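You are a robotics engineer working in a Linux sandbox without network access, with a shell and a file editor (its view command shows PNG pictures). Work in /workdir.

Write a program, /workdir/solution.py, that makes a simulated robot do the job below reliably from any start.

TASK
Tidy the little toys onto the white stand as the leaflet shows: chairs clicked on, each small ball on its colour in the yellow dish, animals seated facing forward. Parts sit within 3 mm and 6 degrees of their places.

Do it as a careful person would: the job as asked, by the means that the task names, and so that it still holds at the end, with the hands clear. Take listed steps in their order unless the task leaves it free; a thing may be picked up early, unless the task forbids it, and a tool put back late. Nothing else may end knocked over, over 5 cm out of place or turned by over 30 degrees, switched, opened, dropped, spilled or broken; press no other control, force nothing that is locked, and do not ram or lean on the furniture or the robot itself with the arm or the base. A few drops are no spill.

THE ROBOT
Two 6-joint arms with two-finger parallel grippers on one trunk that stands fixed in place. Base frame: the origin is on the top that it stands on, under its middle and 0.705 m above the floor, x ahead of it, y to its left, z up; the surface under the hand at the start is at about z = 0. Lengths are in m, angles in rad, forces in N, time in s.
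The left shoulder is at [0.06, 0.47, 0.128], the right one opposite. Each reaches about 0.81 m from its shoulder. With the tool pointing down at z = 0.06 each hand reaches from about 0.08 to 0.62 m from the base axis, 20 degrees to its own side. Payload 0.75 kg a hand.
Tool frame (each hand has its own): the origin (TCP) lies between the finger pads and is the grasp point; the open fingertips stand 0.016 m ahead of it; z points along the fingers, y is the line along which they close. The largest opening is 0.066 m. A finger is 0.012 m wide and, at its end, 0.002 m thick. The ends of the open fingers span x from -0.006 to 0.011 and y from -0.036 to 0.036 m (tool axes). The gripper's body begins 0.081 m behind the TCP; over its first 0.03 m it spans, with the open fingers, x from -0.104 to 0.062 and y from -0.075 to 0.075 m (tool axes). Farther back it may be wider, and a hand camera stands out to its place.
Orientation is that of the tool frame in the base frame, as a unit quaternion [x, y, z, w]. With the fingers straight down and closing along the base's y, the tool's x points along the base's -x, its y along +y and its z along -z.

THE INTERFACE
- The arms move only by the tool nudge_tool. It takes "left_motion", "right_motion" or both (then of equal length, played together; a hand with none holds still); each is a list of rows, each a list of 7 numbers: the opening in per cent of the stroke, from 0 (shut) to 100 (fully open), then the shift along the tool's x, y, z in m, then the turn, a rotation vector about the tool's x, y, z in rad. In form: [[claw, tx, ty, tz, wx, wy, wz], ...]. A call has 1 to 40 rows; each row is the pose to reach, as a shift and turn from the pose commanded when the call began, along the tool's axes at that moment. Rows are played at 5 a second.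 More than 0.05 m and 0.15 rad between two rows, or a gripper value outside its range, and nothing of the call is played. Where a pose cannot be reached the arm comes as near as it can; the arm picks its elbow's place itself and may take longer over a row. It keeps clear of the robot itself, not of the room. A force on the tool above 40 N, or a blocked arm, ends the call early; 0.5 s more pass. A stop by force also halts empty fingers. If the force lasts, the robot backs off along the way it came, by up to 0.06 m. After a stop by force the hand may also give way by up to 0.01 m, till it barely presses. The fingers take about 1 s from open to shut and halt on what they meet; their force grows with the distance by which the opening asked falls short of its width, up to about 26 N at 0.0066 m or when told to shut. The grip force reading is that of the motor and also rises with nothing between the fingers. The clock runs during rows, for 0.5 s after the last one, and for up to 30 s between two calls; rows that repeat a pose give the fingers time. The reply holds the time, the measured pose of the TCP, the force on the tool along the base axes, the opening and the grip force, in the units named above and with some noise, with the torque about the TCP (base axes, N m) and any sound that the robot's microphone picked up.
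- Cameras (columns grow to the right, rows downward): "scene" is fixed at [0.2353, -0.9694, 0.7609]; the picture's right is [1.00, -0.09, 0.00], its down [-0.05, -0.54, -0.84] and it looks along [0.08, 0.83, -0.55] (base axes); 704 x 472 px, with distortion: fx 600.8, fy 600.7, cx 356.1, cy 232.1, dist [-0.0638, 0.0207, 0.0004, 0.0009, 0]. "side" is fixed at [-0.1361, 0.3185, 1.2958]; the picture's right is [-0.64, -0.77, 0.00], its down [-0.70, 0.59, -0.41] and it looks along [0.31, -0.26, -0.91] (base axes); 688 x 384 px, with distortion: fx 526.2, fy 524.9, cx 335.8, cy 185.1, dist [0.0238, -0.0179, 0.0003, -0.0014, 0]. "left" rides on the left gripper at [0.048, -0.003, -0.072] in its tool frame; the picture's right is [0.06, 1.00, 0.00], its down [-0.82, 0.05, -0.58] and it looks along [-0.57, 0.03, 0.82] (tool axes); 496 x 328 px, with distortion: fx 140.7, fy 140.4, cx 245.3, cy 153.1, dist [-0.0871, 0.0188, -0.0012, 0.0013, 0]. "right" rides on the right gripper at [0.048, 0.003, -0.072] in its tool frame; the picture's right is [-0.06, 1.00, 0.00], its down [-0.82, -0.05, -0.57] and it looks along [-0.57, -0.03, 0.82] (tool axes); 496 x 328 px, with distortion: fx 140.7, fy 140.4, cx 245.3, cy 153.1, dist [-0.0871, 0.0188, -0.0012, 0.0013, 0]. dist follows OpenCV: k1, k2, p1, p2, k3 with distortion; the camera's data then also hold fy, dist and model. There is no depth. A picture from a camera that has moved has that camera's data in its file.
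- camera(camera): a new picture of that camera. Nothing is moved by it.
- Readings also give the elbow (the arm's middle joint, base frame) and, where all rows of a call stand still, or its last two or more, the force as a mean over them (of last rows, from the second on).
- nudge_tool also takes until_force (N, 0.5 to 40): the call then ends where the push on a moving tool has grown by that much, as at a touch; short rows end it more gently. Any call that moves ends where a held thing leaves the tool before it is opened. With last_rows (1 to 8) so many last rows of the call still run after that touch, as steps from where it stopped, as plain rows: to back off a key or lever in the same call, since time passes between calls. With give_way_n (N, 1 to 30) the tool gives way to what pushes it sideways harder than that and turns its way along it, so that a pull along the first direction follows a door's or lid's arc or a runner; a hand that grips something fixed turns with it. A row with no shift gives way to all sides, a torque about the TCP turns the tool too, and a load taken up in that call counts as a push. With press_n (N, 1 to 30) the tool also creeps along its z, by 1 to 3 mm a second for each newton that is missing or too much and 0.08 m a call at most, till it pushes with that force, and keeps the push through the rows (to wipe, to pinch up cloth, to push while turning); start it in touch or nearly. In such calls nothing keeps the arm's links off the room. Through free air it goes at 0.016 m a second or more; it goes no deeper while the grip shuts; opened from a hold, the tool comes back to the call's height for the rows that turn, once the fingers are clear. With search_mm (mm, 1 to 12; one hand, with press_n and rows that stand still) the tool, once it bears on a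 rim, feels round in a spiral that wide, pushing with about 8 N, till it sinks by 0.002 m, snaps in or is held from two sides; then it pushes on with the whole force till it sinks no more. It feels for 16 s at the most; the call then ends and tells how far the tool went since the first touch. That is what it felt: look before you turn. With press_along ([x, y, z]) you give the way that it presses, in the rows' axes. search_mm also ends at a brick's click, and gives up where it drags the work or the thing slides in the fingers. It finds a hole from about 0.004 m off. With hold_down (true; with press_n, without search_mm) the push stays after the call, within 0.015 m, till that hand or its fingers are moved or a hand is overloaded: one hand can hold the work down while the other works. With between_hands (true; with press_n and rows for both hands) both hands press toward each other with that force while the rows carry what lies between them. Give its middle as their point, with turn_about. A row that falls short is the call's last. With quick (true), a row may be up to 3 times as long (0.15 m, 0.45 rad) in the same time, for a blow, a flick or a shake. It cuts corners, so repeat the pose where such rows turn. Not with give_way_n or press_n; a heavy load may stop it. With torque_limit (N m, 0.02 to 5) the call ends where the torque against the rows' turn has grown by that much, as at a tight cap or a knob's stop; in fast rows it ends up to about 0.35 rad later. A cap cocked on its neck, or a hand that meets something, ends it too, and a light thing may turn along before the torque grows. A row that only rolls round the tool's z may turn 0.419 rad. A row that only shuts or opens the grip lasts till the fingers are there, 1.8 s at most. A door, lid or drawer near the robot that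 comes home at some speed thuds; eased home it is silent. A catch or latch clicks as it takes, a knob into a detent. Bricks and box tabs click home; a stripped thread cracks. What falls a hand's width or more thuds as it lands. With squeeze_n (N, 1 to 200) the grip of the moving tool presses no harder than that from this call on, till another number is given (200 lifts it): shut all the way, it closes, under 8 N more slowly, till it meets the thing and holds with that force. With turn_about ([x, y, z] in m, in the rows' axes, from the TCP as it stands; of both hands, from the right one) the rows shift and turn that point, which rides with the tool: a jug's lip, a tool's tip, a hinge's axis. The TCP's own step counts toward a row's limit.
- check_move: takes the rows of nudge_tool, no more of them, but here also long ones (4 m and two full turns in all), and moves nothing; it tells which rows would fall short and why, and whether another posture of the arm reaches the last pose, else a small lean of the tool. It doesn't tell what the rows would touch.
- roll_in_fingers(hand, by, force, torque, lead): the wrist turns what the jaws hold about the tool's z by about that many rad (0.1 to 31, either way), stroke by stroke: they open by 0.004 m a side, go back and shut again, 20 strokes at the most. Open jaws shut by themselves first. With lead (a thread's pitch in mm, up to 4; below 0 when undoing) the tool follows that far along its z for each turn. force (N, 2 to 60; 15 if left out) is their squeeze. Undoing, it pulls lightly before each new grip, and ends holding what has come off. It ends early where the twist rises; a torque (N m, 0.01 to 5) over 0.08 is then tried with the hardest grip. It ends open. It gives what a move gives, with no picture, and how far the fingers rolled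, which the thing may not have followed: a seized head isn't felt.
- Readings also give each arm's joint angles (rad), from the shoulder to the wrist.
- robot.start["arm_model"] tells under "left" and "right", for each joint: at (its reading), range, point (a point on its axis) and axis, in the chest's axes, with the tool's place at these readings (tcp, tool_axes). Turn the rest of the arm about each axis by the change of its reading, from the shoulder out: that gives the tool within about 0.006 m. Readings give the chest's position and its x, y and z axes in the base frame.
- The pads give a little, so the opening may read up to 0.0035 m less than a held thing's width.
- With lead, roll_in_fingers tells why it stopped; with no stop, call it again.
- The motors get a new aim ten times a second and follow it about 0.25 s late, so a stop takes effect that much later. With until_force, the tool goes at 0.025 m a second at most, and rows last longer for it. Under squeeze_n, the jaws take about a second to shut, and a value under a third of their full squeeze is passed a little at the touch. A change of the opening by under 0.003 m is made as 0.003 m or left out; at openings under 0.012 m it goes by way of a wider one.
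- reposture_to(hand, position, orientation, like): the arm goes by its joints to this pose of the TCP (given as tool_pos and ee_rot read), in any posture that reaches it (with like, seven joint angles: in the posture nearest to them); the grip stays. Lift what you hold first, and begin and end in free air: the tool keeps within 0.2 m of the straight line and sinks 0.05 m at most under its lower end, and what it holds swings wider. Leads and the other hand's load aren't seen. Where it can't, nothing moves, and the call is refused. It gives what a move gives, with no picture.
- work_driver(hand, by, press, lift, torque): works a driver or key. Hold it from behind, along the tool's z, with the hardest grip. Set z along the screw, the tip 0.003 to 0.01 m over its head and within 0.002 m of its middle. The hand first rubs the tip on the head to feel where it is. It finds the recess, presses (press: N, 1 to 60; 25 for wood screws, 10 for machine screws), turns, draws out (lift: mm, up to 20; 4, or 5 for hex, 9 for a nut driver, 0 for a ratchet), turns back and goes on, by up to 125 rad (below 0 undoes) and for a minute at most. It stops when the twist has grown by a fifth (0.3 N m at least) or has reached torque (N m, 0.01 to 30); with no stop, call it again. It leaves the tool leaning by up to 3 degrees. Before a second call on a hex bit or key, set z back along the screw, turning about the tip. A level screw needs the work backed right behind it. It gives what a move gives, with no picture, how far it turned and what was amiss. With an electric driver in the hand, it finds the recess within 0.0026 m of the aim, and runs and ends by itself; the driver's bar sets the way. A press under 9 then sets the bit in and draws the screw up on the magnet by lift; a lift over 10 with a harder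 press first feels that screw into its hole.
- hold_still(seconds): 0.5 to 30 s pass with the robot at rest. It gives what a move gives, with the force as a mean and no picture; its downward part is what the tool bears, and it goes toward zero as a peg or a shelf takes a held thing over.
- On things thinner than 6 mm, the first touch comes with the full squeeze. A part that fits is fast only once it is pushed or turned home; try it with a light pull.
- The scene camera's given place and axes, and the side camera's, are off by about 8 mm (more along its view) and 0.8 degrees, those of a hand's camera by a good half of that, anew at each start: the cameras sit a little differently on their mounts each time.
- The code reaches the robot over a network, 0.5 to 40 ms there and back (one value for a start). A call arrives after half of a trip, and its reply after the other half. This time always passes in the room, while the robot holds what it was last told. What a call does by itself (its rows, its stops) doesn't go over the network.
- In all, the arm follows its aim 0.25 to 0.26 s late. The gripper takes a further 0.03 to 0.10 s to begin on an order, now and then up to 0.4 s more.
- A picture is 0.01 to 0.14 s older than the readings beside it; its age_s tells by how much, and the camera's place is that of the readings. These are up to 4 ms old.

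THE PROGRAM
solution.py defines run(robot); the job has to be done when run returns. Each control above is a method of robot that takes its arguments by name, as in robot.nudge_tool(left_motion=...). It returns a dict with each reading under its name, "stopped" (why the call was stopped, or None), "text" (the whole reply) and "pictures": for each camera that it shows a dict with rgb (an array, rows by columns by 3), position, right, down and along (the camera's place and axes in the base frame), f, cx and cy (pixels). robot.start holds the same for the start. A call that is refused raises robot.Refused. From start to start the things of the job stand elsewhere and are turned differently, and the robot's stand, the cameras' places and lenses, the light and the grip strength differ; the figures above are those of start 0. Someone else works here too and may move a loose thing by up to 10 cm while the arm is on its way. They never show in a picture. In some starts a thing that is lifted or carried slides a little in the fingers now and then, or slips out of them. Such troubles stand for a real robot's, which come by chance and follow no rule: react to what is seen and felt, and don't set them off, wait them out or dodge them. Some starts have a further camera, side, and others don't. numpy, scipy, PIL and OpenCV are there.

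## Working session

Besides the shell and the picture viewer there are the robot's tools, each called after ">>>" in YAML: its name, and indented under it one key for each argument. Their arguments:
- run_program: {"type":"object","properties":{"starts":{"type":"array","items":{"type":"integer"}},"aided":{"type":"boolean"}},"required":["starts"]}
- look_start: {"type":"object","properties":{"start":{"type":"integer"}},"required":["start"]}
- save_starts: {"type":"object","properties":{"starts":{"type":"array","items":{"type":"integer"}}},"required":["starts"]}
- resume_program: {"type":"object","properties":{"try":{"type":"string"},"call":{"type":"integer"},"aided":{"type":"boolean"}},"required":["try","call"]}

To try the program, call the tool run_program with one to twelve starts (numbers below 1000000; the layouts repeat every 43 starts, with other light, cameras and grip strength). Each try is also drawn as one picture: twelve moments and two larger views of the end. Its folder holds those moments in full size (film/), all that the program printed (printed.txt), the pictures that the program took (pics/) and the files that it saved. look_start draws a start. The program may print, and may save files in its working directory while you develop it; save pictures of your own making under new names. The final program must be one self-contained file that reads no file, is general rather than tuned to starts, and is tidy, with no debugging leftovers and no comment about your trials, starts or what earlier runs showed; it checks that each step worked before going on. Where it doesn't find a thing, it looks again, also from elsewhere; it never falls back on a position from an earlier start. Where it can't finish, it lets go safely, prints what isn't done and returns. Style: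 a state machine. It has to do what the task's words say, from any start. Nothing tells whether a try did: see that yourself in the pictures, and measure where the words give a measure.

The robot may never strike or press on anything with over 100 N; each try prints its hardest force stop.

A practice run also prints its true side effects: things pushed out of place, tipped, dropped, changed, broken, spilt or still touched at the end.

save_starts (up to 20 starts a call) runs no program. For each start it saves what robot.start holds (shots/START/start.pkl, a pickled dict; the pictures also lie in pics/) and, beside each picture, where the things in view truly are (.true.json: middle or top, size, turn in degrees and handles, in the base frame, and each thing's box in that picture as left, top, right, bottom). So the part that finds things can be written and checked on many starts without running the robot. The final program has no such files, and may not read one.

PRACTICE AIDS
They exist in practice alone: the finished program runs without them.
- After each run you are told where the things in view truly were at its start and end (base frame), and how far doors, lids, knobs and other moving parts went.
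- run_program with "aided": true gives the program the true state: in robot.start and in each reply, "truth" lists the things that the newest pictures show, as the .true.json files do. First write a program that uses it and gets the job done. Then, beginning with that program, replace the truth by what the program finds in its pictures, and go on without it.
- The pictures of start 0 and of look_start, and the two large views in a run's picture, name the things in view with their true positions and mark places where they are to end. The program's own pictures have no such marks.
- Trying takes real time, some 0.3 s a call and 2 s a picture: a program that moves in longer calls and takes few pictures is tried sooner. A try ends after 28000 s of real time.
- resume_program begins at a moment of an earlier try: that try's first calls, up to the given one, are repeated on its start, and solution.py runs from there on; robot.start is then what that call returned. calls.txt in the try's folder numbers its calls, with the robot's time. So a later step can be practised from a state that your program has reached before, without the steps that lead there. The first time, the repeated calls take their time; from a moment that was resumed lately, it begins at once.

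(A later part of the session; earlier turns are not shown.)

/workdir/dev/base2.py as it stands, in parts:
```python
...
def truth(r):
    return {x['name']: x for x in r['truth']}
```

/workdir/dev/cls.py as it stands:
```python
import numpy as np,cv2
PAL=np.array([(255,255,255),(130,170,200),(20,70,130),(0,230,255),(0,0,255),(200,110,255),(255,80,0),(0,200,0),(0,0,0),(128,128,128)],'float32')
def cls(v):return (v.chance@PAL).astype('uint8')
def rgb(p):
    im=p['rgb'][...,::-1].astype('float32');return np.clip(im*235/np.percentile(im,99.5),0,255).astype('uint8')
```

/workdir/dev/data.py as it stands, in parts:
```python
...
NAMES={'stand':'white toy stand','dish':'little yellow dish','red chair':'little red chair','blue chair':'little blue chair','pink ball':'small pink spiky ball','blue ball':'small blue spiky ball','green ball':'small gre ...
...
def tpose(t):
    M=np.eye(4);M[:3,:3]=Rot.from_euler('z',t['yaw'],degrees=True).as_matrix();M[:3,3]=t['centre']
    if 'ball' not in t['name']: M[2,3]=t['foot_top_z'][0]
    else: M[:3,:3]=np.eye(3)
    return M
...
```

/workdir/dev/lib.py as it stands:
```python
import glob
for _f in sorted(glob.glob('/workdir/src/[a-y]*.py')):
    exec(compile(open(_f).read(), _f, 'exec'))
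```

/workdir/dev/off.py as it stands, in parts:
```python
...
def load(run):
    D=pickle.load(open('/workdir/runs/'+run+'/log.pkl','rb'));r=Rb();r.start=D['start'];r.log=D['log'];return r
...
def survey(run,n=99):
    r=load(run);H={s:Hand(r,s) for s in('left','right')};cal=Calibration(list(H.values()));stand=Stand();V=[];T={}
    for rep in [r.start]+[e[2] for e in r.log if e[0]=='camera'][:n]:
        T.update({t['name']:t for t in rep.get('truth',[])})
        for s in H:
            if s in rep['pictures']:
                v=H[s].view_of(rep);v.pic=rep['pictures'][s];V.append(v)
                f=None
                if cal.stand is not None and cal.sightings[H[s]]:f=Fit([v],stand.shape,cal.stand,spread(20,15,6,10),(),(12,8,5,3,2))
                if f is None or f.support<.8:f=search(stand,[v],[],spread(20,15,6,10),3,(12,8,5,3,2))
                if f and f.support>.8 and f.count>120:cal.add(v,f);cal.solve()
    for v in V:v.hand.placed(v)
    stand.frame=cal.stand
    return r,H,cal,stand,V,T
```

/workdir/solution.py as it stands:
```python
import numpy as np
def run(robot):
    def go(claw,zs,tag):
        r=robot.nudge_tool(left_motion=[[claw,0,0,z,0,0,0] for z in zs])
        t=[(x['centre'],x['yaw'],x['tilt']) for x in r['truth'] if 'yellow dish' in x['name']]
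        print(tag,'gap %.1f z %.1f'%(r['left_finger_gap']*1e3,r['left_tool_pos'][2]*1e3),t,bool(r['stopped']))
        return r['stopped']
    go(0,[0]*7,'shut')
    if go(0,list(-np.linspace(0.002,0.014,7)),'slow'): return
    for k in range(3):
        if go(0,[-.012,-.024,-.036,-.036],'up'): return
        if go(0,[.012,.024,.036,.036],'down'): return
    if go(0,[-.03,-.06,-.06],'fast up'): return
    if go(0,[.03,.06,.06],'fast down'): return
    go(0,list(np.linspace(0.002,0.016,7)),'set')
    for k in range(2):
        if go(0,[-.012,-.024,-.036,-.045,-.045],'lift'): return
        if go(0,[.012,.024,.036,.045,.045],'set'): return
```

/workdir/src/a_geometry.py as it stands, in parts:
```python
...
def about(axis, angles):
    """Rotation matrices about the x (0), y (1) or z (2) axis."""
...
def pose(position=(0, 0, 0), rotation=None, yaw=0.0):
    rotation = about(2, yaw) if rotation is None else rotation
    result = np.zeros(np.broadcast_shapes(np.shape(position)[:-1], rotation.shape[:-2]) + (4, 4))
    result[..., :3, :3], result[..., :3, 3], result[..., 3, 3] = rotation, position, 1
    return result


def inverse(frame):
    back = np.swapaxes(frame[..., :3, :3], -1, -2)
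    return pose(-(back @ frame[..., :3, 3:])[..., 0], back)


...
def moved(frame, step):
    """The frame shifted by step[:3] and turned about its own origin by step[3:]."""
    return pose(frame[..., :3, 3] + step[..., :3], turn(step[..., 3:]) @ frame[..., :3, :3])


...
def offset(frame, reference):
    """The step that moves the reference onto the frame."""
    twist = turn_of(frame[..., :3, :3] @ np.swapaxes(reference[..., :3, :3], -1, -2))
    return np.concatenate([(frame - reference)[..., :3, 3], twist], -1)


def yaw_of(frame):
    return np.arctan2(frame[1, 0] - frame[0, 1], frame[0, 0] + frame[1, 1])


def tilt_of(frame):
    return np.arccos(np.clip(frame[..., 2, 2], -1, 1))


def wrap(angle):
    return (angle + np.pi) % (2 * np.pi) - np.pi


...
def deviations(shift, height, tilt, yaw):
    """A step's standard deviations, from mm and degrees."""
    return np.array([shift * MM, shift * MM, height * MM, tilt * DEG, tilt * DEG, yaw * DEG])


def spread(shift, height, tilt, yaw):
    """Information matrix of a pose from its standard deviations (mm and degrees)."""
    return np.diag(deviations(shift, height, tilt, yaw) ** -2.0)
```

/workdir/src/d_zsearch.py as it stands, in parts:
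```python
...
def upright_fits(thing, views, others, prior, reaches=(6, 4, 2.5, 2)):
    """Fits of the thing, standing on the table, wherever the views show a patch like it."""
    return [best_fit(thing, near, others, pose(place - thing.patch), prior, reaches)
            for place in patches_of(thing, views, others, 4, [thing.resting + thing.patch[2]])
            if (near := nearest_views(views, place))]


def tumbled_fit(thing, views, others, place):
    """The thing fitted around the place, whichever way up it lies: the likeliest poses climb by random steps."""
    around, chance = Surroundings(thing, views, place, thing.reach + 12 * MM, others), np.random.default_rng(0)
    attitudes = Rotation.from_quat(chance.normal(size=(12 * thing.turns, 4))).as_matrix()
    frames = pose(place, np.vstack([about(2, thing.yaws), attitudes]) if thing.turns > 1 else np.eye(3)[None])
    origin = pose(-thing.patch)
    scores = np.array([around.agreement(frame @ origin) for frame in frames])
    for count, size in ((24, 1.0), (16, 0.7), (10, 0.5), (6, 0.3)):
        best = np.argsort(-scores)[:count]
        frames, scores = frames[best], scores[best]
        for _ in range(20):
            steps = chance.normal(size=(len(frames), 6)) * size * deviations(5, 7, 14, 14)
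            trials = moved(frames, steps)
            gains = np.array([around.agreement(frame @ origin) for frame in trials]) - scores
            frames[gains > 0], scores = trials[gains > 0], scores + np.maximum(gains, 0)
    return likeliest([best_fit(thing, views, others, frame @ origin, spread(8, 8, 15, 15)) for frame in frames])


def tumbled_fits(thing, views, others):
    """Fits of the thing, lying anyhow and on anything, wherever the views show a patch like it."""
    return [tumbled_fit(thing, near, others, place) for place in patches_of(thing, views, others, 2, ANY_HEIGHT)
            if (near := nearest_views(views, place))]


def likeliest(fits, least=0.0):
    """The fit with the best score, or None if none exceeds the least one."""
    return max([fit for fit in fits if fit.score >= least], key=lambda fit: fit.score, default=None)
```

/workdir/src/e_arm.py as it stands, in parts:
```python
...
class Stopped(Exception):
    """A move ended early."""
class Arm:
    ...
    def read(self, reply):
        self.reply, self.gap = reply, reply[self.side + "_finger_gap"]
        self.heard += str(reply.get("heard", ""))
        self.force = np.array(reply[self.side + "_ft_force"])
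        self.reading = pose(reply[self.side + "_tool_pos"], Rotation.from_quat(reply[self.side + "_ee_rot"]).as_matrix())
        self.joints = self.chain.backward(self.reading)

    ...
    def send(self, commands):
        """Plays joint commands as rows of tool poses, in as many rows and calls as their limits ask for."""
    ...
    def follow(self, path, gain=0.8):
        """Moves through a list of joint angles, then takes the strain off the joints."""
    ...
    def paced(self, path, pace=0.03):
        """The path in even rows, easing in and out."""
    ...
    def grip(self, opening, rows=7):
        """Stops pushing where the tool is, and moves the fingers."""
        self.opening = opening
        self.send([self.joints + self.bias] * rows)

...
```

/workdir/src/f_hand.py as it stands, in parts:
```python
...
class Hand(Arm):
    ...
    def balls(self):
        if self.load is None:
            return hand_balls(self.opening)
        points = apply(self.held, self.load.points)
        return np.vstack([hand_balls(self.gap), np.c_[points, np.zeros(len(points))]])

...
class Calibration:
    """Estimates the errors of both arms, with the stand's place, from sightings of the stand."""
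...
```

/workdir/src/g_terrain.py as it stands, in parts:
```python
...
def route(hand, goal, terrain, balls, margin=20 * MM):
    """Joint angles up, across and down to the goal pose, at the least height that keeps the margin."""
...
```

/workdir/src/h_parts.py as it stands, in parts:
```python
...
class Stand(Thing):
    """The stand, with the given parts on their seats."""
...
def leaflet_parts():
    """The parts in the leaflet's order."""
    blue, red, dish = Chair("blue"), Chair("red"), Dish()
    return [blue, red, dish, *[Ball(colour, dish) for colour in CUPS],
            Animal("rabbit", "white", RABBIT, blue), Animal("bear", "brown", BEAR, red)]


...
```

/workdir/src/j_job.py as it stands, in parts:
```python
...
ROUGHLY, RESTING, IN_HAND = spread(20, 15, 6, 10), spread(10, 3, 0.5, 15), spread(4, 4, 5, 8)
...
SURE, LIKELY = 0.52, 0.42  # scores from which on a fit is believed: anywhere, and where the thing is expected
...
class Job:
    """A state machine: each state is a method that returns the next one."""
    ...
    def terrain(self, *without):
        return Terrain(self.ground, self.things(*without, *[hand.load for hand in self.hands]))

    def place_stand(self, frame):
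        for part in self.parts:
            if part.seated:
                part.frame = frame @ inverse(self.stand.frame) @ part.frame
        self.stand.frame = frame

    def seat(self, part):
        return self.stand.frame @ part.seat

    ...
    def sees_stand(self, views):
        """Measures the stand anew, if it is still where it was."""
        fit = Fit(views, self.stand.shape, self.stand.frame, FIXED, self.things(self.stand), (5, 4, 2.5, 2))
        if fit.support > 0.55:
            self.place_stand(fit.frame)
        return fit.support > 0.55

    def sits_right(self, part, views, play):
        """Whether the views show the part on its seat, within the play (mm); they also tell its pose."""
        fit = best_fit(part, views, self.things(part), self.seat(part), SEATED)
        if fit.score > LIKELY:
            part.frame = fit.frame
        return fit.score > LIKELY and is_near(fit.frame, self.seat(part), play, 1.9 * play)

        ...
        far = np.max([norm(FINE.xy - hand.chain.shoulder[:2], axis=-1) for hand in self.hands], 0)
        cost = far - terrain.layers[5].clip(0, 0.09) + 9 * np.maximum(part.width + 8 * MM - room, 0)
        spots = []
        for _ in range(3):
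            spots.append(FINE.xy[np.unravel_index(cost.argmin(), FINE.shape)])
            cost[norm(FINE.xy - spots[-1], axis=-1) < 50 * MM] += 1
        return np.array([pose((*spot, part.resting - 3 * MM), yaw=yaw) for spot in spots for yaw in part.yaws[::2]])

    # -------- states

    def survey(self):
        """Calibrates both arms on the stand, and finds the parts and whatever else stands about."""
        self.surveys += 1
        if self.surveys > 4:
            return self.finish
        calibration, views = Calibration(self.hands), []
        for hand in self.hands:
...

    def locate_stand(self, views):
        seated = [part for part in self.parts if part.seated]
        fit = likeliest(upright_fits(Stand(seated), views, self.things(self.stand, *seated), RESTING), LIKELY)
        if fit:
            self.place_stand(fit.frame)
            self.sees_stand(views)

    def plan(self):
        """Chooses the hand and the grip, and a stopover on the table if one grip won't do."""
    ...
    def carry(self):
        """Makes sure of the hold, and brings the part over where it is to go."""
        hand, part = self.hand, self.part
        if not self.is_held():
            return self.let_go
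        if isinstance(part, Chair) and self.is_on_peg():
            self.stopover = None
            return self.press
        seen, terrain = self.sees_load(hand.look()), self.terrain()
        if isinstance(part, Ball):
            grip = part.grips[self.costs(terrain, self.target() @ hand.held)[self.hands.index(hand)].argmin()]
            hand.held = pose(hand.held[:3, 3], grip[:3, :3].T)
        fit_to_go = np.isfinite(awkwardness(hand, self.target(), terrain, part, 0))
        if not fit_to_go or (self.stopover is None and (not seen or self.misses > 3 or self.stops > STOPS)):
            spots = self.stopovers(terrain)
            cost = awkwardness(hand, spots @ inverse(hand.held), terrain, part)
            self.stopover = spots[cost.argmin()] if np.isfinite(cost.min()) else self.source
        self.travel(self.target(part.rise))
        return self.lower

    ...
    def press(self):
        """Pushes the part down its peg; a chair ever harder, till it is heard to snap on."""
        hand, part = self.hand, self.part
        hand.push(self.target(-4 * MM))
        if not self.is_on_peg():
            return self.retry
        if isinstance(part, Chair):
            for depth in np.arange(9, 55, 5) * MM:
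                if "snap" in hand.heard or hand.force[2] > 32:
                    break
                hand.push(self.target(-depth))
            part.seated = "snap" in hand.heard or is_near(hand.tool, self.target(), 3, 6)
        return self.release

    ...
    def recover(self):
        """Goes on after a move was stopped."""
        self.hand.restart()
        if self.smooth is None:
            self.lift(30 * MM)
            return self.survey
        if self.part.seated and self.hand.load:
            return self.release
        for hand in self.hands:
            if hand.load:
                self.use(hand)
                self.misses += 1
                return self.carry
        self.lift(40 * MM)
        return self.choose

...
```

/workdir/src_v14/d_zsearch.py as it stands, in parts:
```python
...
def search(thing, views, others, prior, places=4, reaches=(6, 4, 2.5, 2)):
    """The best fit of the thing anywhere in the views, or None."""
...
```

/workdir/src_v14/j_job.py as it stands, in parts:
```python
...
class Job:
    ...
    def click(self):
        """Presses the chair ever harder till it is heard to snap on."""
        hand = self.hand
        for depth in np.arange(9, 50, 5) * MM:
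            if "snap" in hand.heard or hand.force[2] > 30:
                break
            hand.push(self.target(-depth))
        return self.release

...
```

```bash
cd /workdir && python - <<'E'
def sub(path,*pairs):
    s=open(path).read()
    for a,b in pairs:
        assert s.count(a)==1,(path,a,s.count(a))
        s=s.replace(a,b)
    open(path,'w').write(s)
loc='''    def locate_stand(self, views):
        seated = [part for part in self.parts if part.seated]
        fit = likeliest(upright_fits(Stand(seated), views, self.things(self.stand, *seated), RESTING), LIKELY)
        if fit:
            self.place_stand(fit.frame)
            self.sees_stand(views)

'''
sub('src/j_job.py',(loc,''),
("    def sits_right(self",loc.replace('''views):
        seated''','''views):
        """Finds the stand, with all that is on it, anywhere in the views."""
        seated''')+"    def sits_right(self"),
("if self.part.seated and self.hand.load:","if self.hand.load and self.hand.load.seated:"),
("hand.force[2] > 32","hand.force[2] > 30"),
("            return self.press\n        seen","            return self.press if self.misses < 3 else self.release\n        seen"))
E
cat > dev/wrap.py <<'E'
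"""Logs states and fits of the job; appended to the program in practice."""
import pickle,time,json,traceback
np.set_printoptions(precision=1,suppress=True,linewidth=220)
_U=np.array([MM,MM,MM,DEG,DEG,DEG]);_OUT=open('notes.txt','w');_J={'ev':[]}
_N={'stand':'white toy stand','dish':'little yellow dish','red chair':'little red chair','blue chair':'little blue chair','pink ball':'small pink spiky ball','blue ball':'small blue spiky ball','green ball':'small green spiky ball','bear':'little brown bear','rabbit':'little white rabbit'}
def _note(*a):print(*a,file=_OUT,flush=True)
class _Rec:
    def __init__(s,robot):s.r=robot;s.start=robot.start;s.Refused=robot.Refused;s.log=[];s.truth={};s.clock=0;s.seen(robot.start)
    def seen(s,r):
        for x in r.get('truth',[]):
            o=s.truth.get(x['name']);j=_J.get('job')
            if o and j and (norm(np.subtract(o['centre'],x['centre']))>.0025) and not any(h.load is not None and _N[h.load.name]==x['name'] for h in j.hands) and not(j.part and _N[j.part.name]==x['name'] and _J['state'] in('release',)):_note('   MOVED',len(s.log),x['name'],o['centre'],x['centre'],x['yaw'],x['tilt'])
            s.truth[x['name']]=x
        s.clock=r.get('clock',s.clock)
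    def __getattr__(s,n):
        def f(**k):
            try:r=getattr(s.r,n)(**k)
            except s.Refused as e:_note('   REFUSED',n,e);raise
            s.log.append((n,k,r));s.seen(r)
            if r.get('heard') or r.get('stopped'):_note('   call',len(s.log),'HEARD',r.get('heard'),'STOPPED',r.get('stopped'))
            return r
        return f
def _tp(t):
    M=pose(t['centre'],yaw=t['yaw']*DEG)
    if 'ball' not in t['name']:M[2,3]=t['foot_top_z'][0]
    return M
def _rel(j,p):
    T=j.robot.truth
    if _N[p.name] not in T or _N['stand'] not in T:return ''
    t=T[_N[p.name]];M=inverse(_tp(T[_N['stand']])@p.seat)@_tp(t)
    return 'TRUE %s'%(M[:3,3]*1e3)+('' if 'ball' in p.name else ' yaw %.0f tilt %s'%(yaw_of(M)/DEG,t['tilt']))
def _est(j,p,F):
    M=inverse(j.seat(p))@F;return 'EST %s'%(offset(M,np.eye(4))/_U)
def _state(n):
    f=getattr(Job,n)
    def g(s):
        _J['state']=n
        if n!='choose':_note('%s %s %s call %d t %.0f'%(n.upper(),s.part.name if s.part else '',s.hand.side if s.hand else '',len(s.robot.log),s.robot.clock))
        if n in('find','find_stand','retry','recover','let_go'):_J['ev'].append(n+':'+(s.part.name if s.part else ''))
        r=f(s)
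        if n=='plan' and s.grip is not None:_note('   grip lean %.0f head %.0f stopover %s'%(180-tilt_of(s.grip)/DEG,np.arctan2(-s.grip[0,1],s.grip[1,1])/DEG,None if s.stopover is None else s.stopover[:3,3]*1e3))
        if n=='carry' and s.stopover is not None:_note('   to stopover',s.stopover[:3,3]*1e3)
        if n=='grasp':_note('   gap %.1f'%(s.hand.gap*1e3))
        if n=='survey':_note('   missing',[p.name for p in s.parts if p.frame is None])
        if n=='find' and s.part.frame is not None:_note('   found at',s.part.frame[:3,3]*1e3,'tilt %.0f'%(tilt_of(s.part.frame)/DEG),{k:v for k,v in s.robot.truth.get(_N[s.part.name],{}).items() if k in('centre','yaw','tilt')})
        return r
    setattr(Job,n,g)
for _n in _STATES:_state(_n)
_bf=best_fit
def best_fit(thing,views,others,start,*a,**k):
    f=_bf(thing,views,others,start,*a,**k);j=_J['job'];st=_J['state']
    if st not in('survey','find') or (f.score>.42 and thing.name!='stand'):_note('   fit %s sc %.2f sup %.2f n %d'%(thing.name,f.score,f.support,f.count),offset(f.frame,start)/_U if st not in('survey','find','release','review') else (f.frame[:3,3]*1e3,round(tilt_of(f.frame)/DEG)) if st in('survey','find') else '',_est(j,thing,f.frame)+' '+_rel(j,thing) if st in('release','review','lower') and thing.name!='stand' else '')
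    return f
_ss=Job.sees_stand
def _s(s,v):
    o=s.stand.frame;r=_ss(s,v);d=offset(s.stand.frame,o)/_U
    if not r or abs(d[:3]).max()>1.2:_note('   stand',r,d)
    return r
Job.sees_stand=_s
_so=Calibration.is_sound
def _s2(s):
    _note('   sightings',[len(x) for x in s.sightings.values()],np.sort(norm(s.misses,axis=1)));return _so(s)
Calibration.is_sound=_s2
_pu=Arm.push
def _p(s,t):
    e=offset(s.tool,t)/_U;r=_pu(s,t);_note('   push from',e,'to',offset(s.tool,t)/_U,'f',s.force);return r
Arm.push=_p
_se=Arm.settle
def _p2(s,t,*a):
    n=len(s.robot.log);r=_se(s,t,*a);_note('   settle',r,len(s.robot.log)-n,offset(s.tool,t)/_U);return r
Arm.settle=_p2
_tr=Job.travel
def _t(s,goal):
    h=s.hand
    if h.load is not None and _J['state']=='carry' and _DROP.get(h.load.name):
        share=_DROP[h.load.name].pop(0)
        path=h.paced(route(h,goal,s.terrain(),h.balls()),0.015);n=max(int(share*len(path)),1)
        h.follow(path[:n]);h.opening=h.load.opening;h.send([path[min(n+k,len(path)-1)]+h.bias for k in(2,4,6)]);h.grip(0);_note('   DROPPED');raise Stopped('dropped')
    _tr(s,goal)
Job.travel=_t
def run(robot):
    robot=_Rec(robot);t=time.time();j=None
    try:
        _J['state']='';j=Job(robot);_J['job']=j;j.run()
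    except BaseException:_note(traceback.format_exc());raise
    finally:
        for p in j.parts if j else ():_note('FINAL',p.name,'tries',p.tries,p.seated,_rel(j,p))
        _note('EVENTS',_J['ev'])
        _note('END real %.0f s, cpu %.0f s, clock %.0f'%(time.time()-t,time.process_time(),robot.clock));pickle.dump(dict(log=robot.log,start=robot.start),open('log.pkl','wb'))
E
cat > build.py <<'E'
import glob,sys,re
s=''.join(open(f).read() for f in sorted(glob.glob('/workdir/src/*.py')))
if 'dev' in sys.argv:
    st=re.findall(r'    def (\w+)\(self\):',s[s.index('# -------- states'):])
    s+='\n\n_STATES=%r\n_DROP=%s\n'%(st,sys.argv[2] if len(sys.argv)>2 else '{}')+open('/workdir/dev/wrap.py').read()
open('/workdir/solution.py','w').write(s);compile(s,'solution.py','exec');print(len(s.splitlines()),'lines')
E
python - <<'E'
s=open('/workdir/dev/off.py').read()
s=s.replace("f=search(stand,[v],[],spread(20,15,6,10),3,(12,8,5,3,2))","f=likeliest(upright_fits(stand,[v],[],spread(20,15,6,10),(12,8,5,3,2)))").replace("f.support<.8","f.support<.7").replace("f.support>.8","f.support>.7")
open('/workdir/dev/off.py','w').write(s)
E
cat > /tmp/a.py <<'E'
import sys;sys.path.insert(0,'dev')
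from off import *
t0=time.time()
r,H,cal,stand,V,T=survey('014_start0',19)
print(time.time()-t0,[len(x) for x in cal.sightings.values()],np.sort(norm(cal.misses,axis=1)))
parts=leaflet_parts();C=cal.stand@inverse(data.tpose(T[data.NAMES['stand']]))
def things(*w):return [(t.shape,t.frame) for t in [stand,*parts] if t.frame is not None and t not in w]
for p in sorted(parts,key=lambda p:-p.width):
    fs=upright_fits(p,V,things(),RESTING);f=likeliest(fs,SURE);p.frame=f and f.frame
    print(p.name,['%.2f'%x.score for x in fs],offset(f.frame,C@data.tpose(T[data.NAMES[p.name]]))/U)
print(time.time()-t0)
for p in parts:
    t0=time.time();fs=tumbled_fits(p,V,things(p))
    print(p.name,[('%.2f'%x.score,(x.frame[:3,3]*1e3).round(),round(tilt_of(x.frame)/DEG)) for x in fs],'%.0f s'%(time.time()-t0))
E
python build.py dev; python /tmp/a.py
```

```text
1684 lines
6.5942747592926025 [11, 8] [1.  1.2 1.5 1.7 1.9 2.  2.2 2.6 2.7 2.7 2.7 2.9 3.3 3.4 3.6 3.8 3.8 4.8 5.3]
dish ['0.76', '0.18', '0.08'] [-0.1  0.6  2.   0.7 -0.   0. ]
blue chair ['0.84', '0.48', '0.30', '0.32'] [ 0.   0.3  1.9  0.1 -0.1 -0.2]
red chair ['0.87', '0.17', '0.25', '0.18'] [ 0.1  0.9  0.5  0.2 -0.3  0.5]
blue ball ['0.83', '0.40', '0.40', '0.29'] [-0.1 -1.3  0.2  0.  -0.   0.7]
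pink ball ['0.84', '0.21', '0.30', '0.12'] [ 0.5  0.4 -0.8 -0.  -0.   0.7]
green ball ['0.89', '0.31', '0.42', '0.10'] [ 0.9 -0.2 -2.1 -0.   0.   0.7]
rabbit ['0.80', '0.11', '0.22', '0.20'] [ 0.7 -0.3  0.8  0.1  0.1  0.6]
bear ['0.64', '0.15', '0.16', '0.14'] [ 1.4 -1.2 -1.3 -0.2 -0.   0. ]
19.382808446884155
blue chair [('0.84', array([208., 214.,   7.]), 0), ('0.56', array([ 281., -373.,   -3.]), 12)] 16 s
red chair [('0.84', array([296., 209.,   6.]), 1), ('0.23', array([627., 411., 110.]), 80)] 14 s
dish [('0.76', array([260., 341.,   7.]), 1), ('0.33', array([ 523., -353.,   63.]), 160)] 23 s
blue ball [('0.83', array([ 215., -227.,   29.]), 33), ('0.41', array([ 277., -365.,   13.]), 12)] 1 s
pink ball [('0.85', array([ 254., -123.,   28.]), 17), ('0.32', array([620., 578.,  55.]), 9)] 1 s
green ball [('0.89', array([ 348., -146.,   28.]), 27), ('0.33', array([ 356., -302.,   24.]), 30)] 1 s
rabbit [('0.80', array([ 418., -136.,    6.]), 0), ('0.23', array([ 549., -193.,   26.]), 57)] 12 s
bear [('0.63', array([ 403., -208.,    2.]), 0), ('0.23', array([ 460., -320.,   46.]), 79)] 12 s
```

```bash
cd /workdir && python - <<'E'
s=open('src/d_zsearch.py').read()
a='''    attitudes = Rotation.from_quat(chance.normal(size=(12 * thing.turns, 4))).as_matrix()
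    frames = pose(place, np.vstack([about(2, thing.yaws), attitudes]) if thing.turns > 1 else np.eye(3)[None])
    origin = pose(-thing.patch)
'''
b='''    frames, origin, stride = pose(place, yaw=thing.yaws), pose(-thing.patch), deviations(5, 7, 0, 0)
    if thing.turns > 1:
        frames = np.vstack([frames, pose(place, Rotation.from_quat(chance.normal(size=(300, 4))).as_matrix())])
        stride = deviations(5, 7, 14, 14)
'''
assert a in s
s=s.replace(a,b).replace('''            steps = chance.normal(size=(len(frames), 6)) * size * deviations(5, 7, 14, 14)
            trials = moved(frames, steps)
''','''            trials = moved(frames, chance.normal(size=(len(frames), 6)) * size * stride)
''')
open('src/d_zsearch.py','w').write(s)
E
python build.py dev; cat runs/014_start0/printed.txt | cut -c1-200; tail -3 runs/014_start0/calls.txt | cut -c1-200
```

```text
1684 lines
Not in place: blue chair, red chair, dish, blue ball, pink ball, green ball, rabbit
470 999.3 s camera
471 1007.9 s nudge_tool
472 1012.8 s nudge_tool
```

>>> run_program:
  starts: [0,1,2]
  aided: true

```text
start 0: the program ran to its end; ended at 1235 s after 731 calls; force stops 0; side effects: none; picture: runs/018_start0/film.png
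truly, at the start (base frame, m): white toy stand middle [0.303, 0.039, 0.022], turned -79.0 degrees; little yellow dish middle [0.257, 0.343, 0.017], turned -68.0 degrees; small pink spiky ball middle [0.256, -0.121, 0.029], turned 145.0 degrees; small blue spiky ball middle [0.219, -0.224, 0.029], turned -90.0 degrees; small green spiky ball middle [0.35, -0.142, 0.03], turned -90.0 degrees; little brown bear middle [0.405, -0.203, 0.042], turned -75.0 degrees; little white rabbit middle [0.42, -0.131, 0.052], turned 66.0 degrees; little red chair middle [0.294, 0.211, 0.028], turned -81.0 degrees; little blue chair middle [0.206, 0.216, 0.028], turned -113.0 degrees; tray of little toys middle [0.35, -0.172, 0.007], turned -90.0 degrees; green stacking ring middle [0.365, -0.315, 0.009], turned -90.0 degrees; yellow stacking ring middle [0.5, -0.325, 0.061], turned -90.0 degrees; orange stacking ring middle [0.5, -0.325, 0.043], turned -90.0 degrees; blue stacking ring middle [0.285, -0.37, 0.009], turned -90.0 degrees; red stacking ring middle [0.5, -0.325, 0.025], turned -90.0 degrees; ring stacker middle [0.5, -0.325, 0.072], turned -90.0 degrees
truly, at the end (base frame, m): white toy stand middle [0.303, 0.039, 0.022], turned -79.0 degrees; little yellow dish middle [0.266, 0.032, 0.039], turned -80.0 degrees; small pink spiky ball middle [0.242, 0.06, 0.056], turned 61.0 degrees; small blue spiky ball middle [0.253, -0.003, 0.056], turned -93.0 degrees; small green spiky ball middle [0.302, 0.039, 0.056], turned -48.0 degrees; little brown bear middle [0.355, 0.093, 0.086], turned -78.0 degrees; little white rabbit middle [0.368, 0.01, 0.097], turned -79.0 degrees; little red chair middle [0.36, 0.093, 0.05], turned -79.0 degrees; little blue chair middle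 [0.376, 0.01, 0.05], turned -79.0 degrees; blue stacking ring middle [0.285, -0.37, 0.009], turned -90.0 degrees; blue cylinder block middle [0.308, -0.493, 0.019], turned -73.0 degrees; red cube block middle [0.33, -0.44, 0.016], turned -90.0 degrees; tray of little chairs middle [0.255, 0.293, 0.007], turned -93.0 degrees; yellow triangle block middle [0.335, -0.543, 0.019], turned -56.0 degrees; green stacking ring middle [0.365, -0.315, 0.009], turned -90.0 degrees; shape sorter lid middle [0.463, -0.515, 0.089], turned to -0.0 degrees (shut 0.0, open 115.0)
truly, parts that move: shape sorter lid turns from 0 (shut) to 115 (open) degrees: -0 at the start, -0 to -0 on the way, -0 at the end; left birch drawer slides from 0 (shut) to 304 (open) mm: 0 at the start, 0 to 0 on the way, 0 at the end; top grey drawer slides from 0 (shut) to 296 (open) mm: 0 at the start, 0 to 0 on the way, 0 at the end
Not in place: rabbit

start 1: the program ran to its end; ended at 1035 s after 485 calls; force stops 2, the hardest at 40 N; side effects: none; picture: runs/018_start1/film.png
truly, at the start (base frame, m): white toy stand middle [0.363, 0.085, 0.022], turned 86.0 degrees; little yellow dish middle [0.28, 0.375, 0.017], turned -65.0 degrees; small pink spiky ball middle [0.213, -0.179, 0.029], turned -73.0 degrees; small blue spiky ball middle [0.329, -0.016, 0.024], turned 167.0 degrees; small green spiky ball middle [0.35, -0.142, 0.03], turned -90.0 degrees; little brown bear middle [0.484, -0.21, 0.042], turned -147.0 degrees; little white rabbit middle [0.465, -0.129, 0.052], turned -4.0 degrees; little red chair middle [0.324, 0.245, 0.028], turned -78.0 degrees; little blue chair middle [0.236, 0.245, 0.028], turned -110.0 degrees; tray of little toys middle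 [0.35, -0.172, 0.007], turned -90.0 degrees; green stacking ring middle [0.365, -0.315, 0.009], turned -90.0 degrees; yellow stacking ring middle [0.5, -0.325, 0.061], turned -90.0 degrees; orange stacking ring middle [0.5, -0.325, 0.043], turned -90.0 degrees; blue stacking ring middle [0.285, -0.37, 0.009], turned -90.0 degrees; red stacking ring middle [0.5, -0.325, 0.025], turned -90.0 degrees; ring stacker middle [0.5, -0.325, 0.072], turned -90.0 degrees
truly, at the end (base frame, m): white toy stand middle [0.361, 0.088, 0.022], turned 86.0 degrees; little yellow dish middle [0.399, 0.085, 0.039], turned 86.0 degrees; small pink spiky ball middle [0.415, 0.052, 0.056], turned 106.0 degrees; small blue spiky ball middle [0.42, 0.116, 0.056], turned 136.0 degrees; small green spiky ball middle [0.362, 0.088, 0.056], turned -50.0 degrees; little brown bear middle [0.485, -0.209, 0.042], turned -148.0 degrees; little white rabbit middle [0.301, 0.134, 0.097], turned 85.0 degrees; little red chair middle [0.293, 0.05, 0.05], turned 87.0 degrees; little blue chair middle [0.298, 0.134, 0.05], turned 83.0 degrees; blue cylinder block middle [0.308, -0.493, 0.019], turned -73.0 degrees; blue stacking ring middle [0.285, -0.37, 0.009], turned -90.0 degrees; red cube block middle [0.33, -0.44, 0.016], turned -90.0 degrees; yellow triangle block middle [0.335, -0.543, 0.019], turned -56.0 degrees; tray of little chairs middle [0.28, 0.325, 0.007], turned -90.0 degrees; shape sorter lid middle [0.463, -0.515, 0.089], turned to -0.0 degrees (shut 0.0, open 115.0); green hexagon block middle [0.308, -0.599, 0.019], turned -39.0 degrees
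truly, parts that move: shape sorter lid turns from 0 (shut) to 115 (open) degrees: -0 at the start, -0 to -0 on the way, -0 at the end; music box crank turns from 0 (shut) to 360 (open) degrees: -0 at the start, -0 to -0 on the way, -0 at the end; music box drum turns from 0 (shut) to 360 (open) degrees: -0 at the start, -0 to -0 on the way, -0 at the end; small spray bottle trigger turns from 0 (shut) to 20 (open) degrees: -0 at the start, -0 to -0 on the way, -0 at the end; table lamp switch slides from 0 (shut) to 2 (open) mm: -0 at the start, -0 to -0 on the way, -0 at the end; dial turns from 0 (shut) to 355 (open) degrees: 0 at the start, 0 to 0 on the way, 0 at the end
Not in place: bear

start 2: the program ran to its end; ended at 1434 s after 772 calls; force stops 1, the hardest at 47 N; side effects: none; picture: runs/018_start2/film.png
truly, at the start (base frame, m): white toy stand middle [0.283, 0.077, 0.022], turned -98.0 degrees; little yellow dish middle [0.28, 0.375, 0.017], turned -65.0 degrees; small pink spiky ball middle [0.223, -0.019, 0.024], turned 108.0 degrees; small blue spiky ball middle [0.258, -0.21, 0.029], turned -128.0 degrees; small green spiky ball middle [0.345, -0.13, 0.03], turned -90.0 degrees; little brown bear middle [0.46, -0.204, 0.042], turned 4.0 degrees; little white rabbit middle [0.46, -0.128, 0.052], turned -102.0 degrees; little red chair middle [0.324, 0.245, 0.028], turned -78.0 degrees; little blue chair middle [0.236, 0.245, 0.028], turned -110.0 degrees; tray of little toys middle [0.345, -0.16, 0.007], turned -90.0 degrees; tray of little chairs middle [0.28, 0.325, 0.007], turned -90.0 degrees; green stacking ring middle [0.365, -0.315, 0.009], turned -90.0 degrees; yellow stacking ring middle [0.5, -0.325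, 0.061], turned -90.0 degrees; orange stacking ring middle [0.5, -0.325, 0.043], turned -90.0 degrees; blue stacking ring middle [0.285, -0.37, 0.009], turned -90.0 degrees; teal fish ball middle [0.478, 0.384, 0.052], turned -90.0 degrees
truly, at the end (base frame, m): white toy stand middle [0.284, 0.076, 0.022], turned -98.0 degrees; little yellow dish middle [0.247, 0.081, 0.039], turned -98.0 degrees; small pink spiky ball middle [0.233, 0.115, 0.056], turned -39.0 degrees; small blue spiky ball middle [0.224, 0.052, 0.056], turned -158.0 degrees; small green spiky ball middle [0.283, 0.076, 0.056], turned 162.0 degrees; little brown bear middle [0.461, -0.204, 0.042], turned 4.0 degrees; little white rabbit middle [0.339, 0.029, 0.097], turned -99.0 degrees; little red chair middle [0.355, 0.108, 0.05], turned -99.0 degrees; little blue chair middle [0.344, 0.025, 0.05], turned -97.0 degrees; blue cylinder block middle [0.308, -0.493, 0.019], turned -73.0 degrees; red cube block middle [0.33, -0.44, 0.016], turned -90.0 degrees; blue stacking ring middle [0.285, -0.37, 0.009], turned -90.0 degrees; tray of little chairs middle [0.28, 0.325, 0.007], turned -90.0 degrees; yellow triangle block middle [0.335, -0.543, 0.019], turned -56.0 degrees; shape sorter lid middle [0.463, -0.515, 0.089], turned to -0.0 degrees (shut 0.0, open 115.0); green hexagon block middle [0.308, -0.599, 0.019], turned -39.0 degrees
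truly, parts that move: shape sorter lid turns from 0 (shut) to 115 (open) degrees: -0 at the start, -0 to -0 on the way, -0 at the end; left birch drawer slides from 0 (shut) to 304 (open) mm: 0 at the start, 0 to 0 on the way, 0 at the end; music box drum turns from 0 (shut) to 360 (open) degrees: -0 at the start, -0 to -0 on the way, -0 at the end; music box crank turns from 0 (shut) to 360 (open) degrees: -0 at the start, -0 to -0 on the way, -0 at the end
Not in place: rabbit, bear
```

```bash
cd /workdir; for s in 0 1 2; do echo == $s; grep -h "FINAL\|EVENTS\|END\|sightings\|missing\|STOPPED s\|REFUSED" runs/018_start$s/notes.txt | cut -c1-330; done; cut -c1-190 runs/018_start0/notes.txt | awk '/^PLAN rabbit/{f=1} f' | head -90
```

```text
== 0
   sightings [8, 6] [1.2 1.8 1.9 2.  2.1 2.2 2.3 2.6 2.7 3.3 4.  4.1 4.5 4.5]
   missing []
FINAL blue chair tries 1 True TRUE [ 0.4  0.1 -0.4] yaw 0 tilt 0
FINAL red chair tries 1 True TRUE [-0.1  0.3 -0.4] yaw 0 tilt 0
FINAL dish tries 1 True TRUE [-0.2  0.3 -0.4] yaw -1 tilt 0
FINAL blue ball tries 1 True TRUE [-0.4 -0.6  0.2]
FINAL pink ball tries 1 True TRUE [-0.2  0.6  0.2]
FINAL green ball tries 1 True TRUE [-0.2  0.   0.2]
FINAL rabbit tries 14 False TRUE [-1.1 -4.  -0.4] yaw 0 tilt 0
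FINAL bear tries 1 True TRUE [-1.1 -0.9 -0.4] yaw 1 tilt 0
EVENTS []
END real 1329 s, cpu 85 s, clock 1236
== 1
   sightings [10, 7] [1.3 1.3 1.6 1.7 1.8 1.8 1.9 2.  2.  2.4 2.8 3.1 3.6 3.8 4.6 5.  6.4]
   missing ['bear']
   call 280 HEARD None STOPPED stopped in row 10 (left hand): the force on the tool passed its limit at 40 N (the readings are from after the stop); the commanded pose is now the measured one
   call 473 HEARD None STOPPED stopped in row 26 (right hand): the force on the tool passed its limit at 40 N (the readings are from after the stop); the commanded pose is now the measured one
FINAL blue chair tries 1 True TRUE [-0.5  0.1 -0.4] yaw -3 tilt 0
FINAL red chair tries 1 True TRUE [-0.7 -0.8 -0.4] yaw 1 tilt 0
FINAL dish tries 1 True TRUE [-0.3 -0.1 -0.4] yaw 0 tilt 0
FINAL blue ball tries 1 True TRUE [ 0.  -0.4  0.2]
FINAL pink ball tries 1 True TRUE [-0.1  0.1  0.2]
FINAL green ball tries 1 True TRUE [0.1 0.  0.2]
FINAL rabbit tries 2 True TRUE [-0.3  0.8 -0.4] yaw -1 tilt 0
FINAL bear tries 15 False TRUE [-245.6 -206.7  -44.4] yaw 126 tilt 0
EVENTS ['retry:blue chair', 'recover:rabbit', 'find:bear', 'find:bear', 'find:bear', 'recover:bear']
END real 995 s, cpu 103 s, clock 1035
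== 2
   sightings [9, 6] [0.9 1.1 1.3 1.8 2.  2.1 2.2 2.2 2.2 2.3 2.4 2.5 3.4 5.6 5.6]
   missing ['rabbit', 'bear']
   call 712 HEARD None STOPPED stopped in row 7 (right hand): the force on the tool passed its limit at 47 N (the readings are from after the stop); the commanded pose is now the measured one
FINAL blue chair tries 1 True TRUE [ 0.2  0.5 -0.4] yaw 1 tilt 0
FINAL red chair tries 1 True TRUE [ 0.4 -0.1 -0.4] yaw -1 tilt 0
FINAL dish tries 1 True TRUE [ 0.2  0.7 -0.4] yaw 0 tilt 0
FINAL blue ball tries 1 True TRUE [0.1 0.4 0.2]
FINAL pink ball tries 1 True TRUE [0.5 0.6 0.2]
FINAL green ball tries 1 True TRUE [0.1 0.  0.2]
FINAL rabbit tries 14 False TRUE [-3.1 -1.2 -0.4] yaw -1 tilt 0
FINAL bear tries 16 False TRUE [294.6 152.  -44.4] yaw 102 tilt 0
EVENTS ['find:rabbit', 'find:bear', 'find:bear', 'find:bear', 'recover:bear', 'find:bear']
END real 1470 s, cpu 192 s, clock 1434
PLAN rabbit right call 218 t 445
   grip lean 12 head -70 stopover None
APPROACH rabbit right call 218 t 445
   fit rabbit sc 0.78 sup 0.88 n 81 [-0.9 -0.8  0.4 -0.1 -0.2  0.5] 
   fit rabbit sc 0.81 sup 0.90 n 105 [-0.2  0.   0.2 -0.2 -0.1 -0.6] 
   fit rabbit sc 0.84 sup 0.90 n 132 [-0.4 -0.3  0.  -0.3  0.1 -0.5] 
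   settle True 0 [ 0.3 -0.1  0.5  0.3 -0.1  0.6]
GRASP rabbit right call 225 t 460
   gap 34.7
CARRY rabbit right call 227 t 468
   fit rabbit sc 0.55 sup 0.84 n 116 [-0.1  0.2  0.2  0.2  0.1 -0. ] 
LOWER rabbit right call 230 t 480
   fit rabbit sc 0.66 sup 0.84 n 105 [-1.   0.7 -0.5  1.1  0.3 -2. ] EST [-0.7 -2.8 60.3  0.3  1.  -1.9] TRUE [ 0.  -3.2 59.6] yaw -2 tilt 1
   settle True 1 [ 0.5 -0.   0.1  0.3 -0.5  0.2]
   fit rabbit sc 0.63 sup 0.84 n 109 [-1.8  1.2 -0.6  1.9  1.  -4.8] EST [-0.3 -3.   6.4 -0.   2.2 -4.7] TRUE [ 1.  -3.4  4.6] yaw -5 tilt 2
   settle True 7 [ 0.2  0.1 -0.4 -0.1  0.2 -0.1]
   fit rabbit sc 0.64 sup 0.86 n 110 [-0.  -0.1 -0.  -0.1  0.1 -0.5] EST [ 2.2 -2.6  2.1 -0.3 -0.3 -0.6] TRUE [ 1.2 -2.4  1.6] yaw 0 tilt 0
   settle True 5 [ 0.5 -0.2  0.6 -0.5  0.2 -0.3]
RELEASE rabbit right call 247 t 501
   stand True [ 0.7  1.1 -1.4  0.  -0.   0.1]
   fit rabbit sc 0.65 sup 0.88 n 67  EST [ 2.3 -2.5  0.1  0.1  0.4 -0.8] TRUE [ 2.2 -2.6 -0.4] yaw 0 tilt 0
PLAN rabbit right call 251 t 507
   grip lean 12 head -120 stopover None
APPROACH rabbit left call 253 t 519
   fit rabbit sc 0.67 sup 0.86 n 75 [-0.4 -0.7  1.9 -0.3 -0.1  0.2] 
   fit rabbit sc 0.68 sup 0.84 n 77 [ 0.1  0.2  1.  -0.1  0.1 -0.5] 
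   fit rabbit sc 0.74 sup 0.83 n 97 [-0.6  0.5 -0.7  0.   0.   0.4] 
   settle True 1 [ 0.4  0.7  1.   0.3  0.3 -0.1]
GRASP rabbit left call 261 t 536
   gap 34.3
CARRY rabbit left call 263 t 543
   fit rabbit sc 0.71 sup 0.83 n 101 [ 3.5 -1.6  0.2  0.3  0.1  0.2] 
LOWER rabbit left call 265 t 545
   fit rabbit sc 0.73 sup 0.88 n 105 [-0.   0.2  0.2  0.1  0.1 -0. ] EST [-1.7 -3.8 60.5 -0.1  0.2  0.2] TRUE [-2.1 -3.8 57.6] yaw 0 tilt 0
   settle True 4 [ 0.5 -0.3  0.4 -0.1  0.1  0.1]
   fit rabbit sc 0.71 sup 0.87 n 107 [ 0.1 -0.1  0.3 -0.1  0.   0.2] EST [-0.6 -3.2  7.5  0.  -0.3  0.3] TRUE [-0.9 -3.   4.6] yaw 0 tilt 0
   settle True 2 [ 0.3  0.   0.5 -0.1  0.3 -0.1]
   fit rabbit sc 0.73 sup 0.87 n 116 [-0.2  0.   0.1  0.1  0.2 -0. ] EST [-1.1 -3.6  3.1 -0.4 -0.1 -0.1] TRUE [-1.1 -4.  -0.4] yaw 0 tilt 0
   settle False 8 [ 0.1 -1.   3.   1.1  1.   0.1]
RELEASE rabbit left call 284 t 569
   stand True [ 0.3  0.   1.2  0.   0.  -0.1]
   fit rabbit sc 0.66 sup 0.81 n 65  EST [-1.3 -4.4  0.1  0.1 -0.1 -0.9] TRUE [-1.3 -5.  -0.4] yaw 0 tilt 0
PLAN rabbit left call 288 t 575
   grip lean 12 head -120 stopover None
APPROACH rabbit left call 288 t 575
   fit rabbit sc 0.72 sup 0.88 n 68 [-0.1  0.   1.6 -0.2  0.1  1.6] 
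   fit rabbit sc 0.70 sup 0.84 n 78 [-0.   0.1  0.1  0.   0.1 -0.5] 
   fit rabbit sc 0.77 sup 0.89 n 106 [ 0.1  0.2 -0.5  0.  -0.2 -0.5] 
   settle False 3 [ 0.1 -0.6 -0.4  0.   0.   0. ]
GRASP rabbit left call 297 t 586
   gap 34.3
CARRY rabbit left call 299 t 592
   fit rabbit sc 0.72 sup 0.85 n 109 [ 3.3 -0.6  0.4  1.4  0.5  0.9] 
LOWER rabbit left call 301 t 594
   fit rabbit sc 0.73 sup 0.87 n 112 [ 0.   0.   0.1  0.  -0.  -0. ] EST [-2.3 -4.8 59.4  0.   0.1 -0.2] TRUE [-1.3 -5.  57.6] yaw 0 tilt 0
   settle True 1 [ 0.1  0.3 -0.1  0.   0.3  0. ]
   fit rabbit sc 0.75 sup 0.89 n 119 [ 0.   0.1 -0.1  0.1 -0.  -0.2] EST [-1.6 -3.5  6.7 -0.1 -0.1 -0.1] TRUE [-1.1 -4.   5.6] yaw 0 tilt 0
   settle True 2 [-0.   0.4 -0.2  0.5  0.6 -0.1]
   fit rabbit sc 0.76 sup 0.90 n 119 [-0.  -0.1  0.2 -0.1  0.1  0.1] EST [-2.  -3.8  2.1 -0.5  0.3 -0. ] TRUE [-2.1 -3.8  0.6] yaw 0 tilt 1
   settle False 8 [-0.  -0.2  1.2  0.5  0.5 -0. ]
RELEASE rabbit left call 316 t 612
   fit rabbit sc 0.68 sup 0.81 n 64  EST [-1.9 -3.2  0.1 -0.  -0.3  0.1] TRUE [-2.1 -3.8 -0.4] yaw 0 tilt 0
PLAN rabbit left call 320 t 619
   grip lean 12 head -120 stopover None
APPROACH rabbit left call 320 t 619
   fit rabbit sc 0.70 sup 0.88 n 67 [ 0.2  0.2  1.2  0.1 -0.1 -0.2] 
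   fit rabbit sc 0.67 sup 0.85 n 79 [-0.4  0.   0.3 -0.   0.1  0.2] 
   fit rabbit sc 0.75 sup 0.84 n 101 [-0.1  0.4 -0.4  0.1 -0.1  0.1] 
   settle False 3 [ 0.4  0.2 -2.3  0.1  0.   0.1]
GRASP rabbit left call 329 t 630
   gap 33.9
CARRY rabbit left call 331 t 636
   fit rabbit sc 0.74 sup 0.87 n 116 [ 3.3 -1.3  0.2  0.6  0.6  0.1] 
LOWER rabbit left call 333 t 638
   fit rabbit sc 0.74 sup 0.89 n 117 [ 0.1  0.1  0.1  0.1 -0.1  0.2] EST [-2.4 -2.9 58.6  0.1  0.4  0.5] TRUE [-1.9 -2.8 56.6] yaw 1 tilt 1
   settle True 6 [-0.3  0.  -0.1  0.3  0.5  0.2]
   fit rabbit sc 0.73 sup 0.89 n 119 [ 0.   0.1 -0.2 -0.  -0.1  0.1] EST [-1.5 -3.9  6.4 -0.2  0.2  0.4] TRUE [-1.3 -5.   4.6] yaw 0 tilt 0
   settle False 8 [ 0.9 -0.5 -0.9 -0.  -0.1 -0.1]
   fit rabbit sc 0.76 sup 0.88 n 118 [ 0.1  0.1  0.1  0.  -0.1 -0. ] EST [-0.5 -2.3  1.5  0.3 -0.2 -0. ] TRUE [-0.9 -3.  -0.4] yaw 0 tilt 0
   settle False 8 [ 0.4 -0.5  0.7  0.1 -0.1  0.2]
RELEASE rabbit left call 359 t 671
   fit rabbit sc 0.65 sup 0.81 n 62  EST [-1.2 -3.4  0.1  0.1 -0.1  0.4] TRUE [-1.1 -4.  -0.4] yaw 0 tilt 0
PLAN rabbit left call 363 t 677
   grip lean 12 head -120 stopover None
APPROACH rabbit left call 363 t 677
   fit rabbit sc 0.71 sup 0.90 n 70 [ 0.4 -0.1  0.9 -0.1  0.  -0.3] 
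   fit rabbit sc 0.69 sup 0.84 n 75 [-0.2 -0.1  0.3 -0.1  0.1  0.4] 
   fit rabbit sc 0.77 sup 0.84 n 100 [-0.3  0.4 -0.9  0.1 -0.1 -0.2] 
   settle True 1 [-0.7  0.1  0.1  0.4  0.   0.2]
GRASP rabbit left call 370 t 685
```

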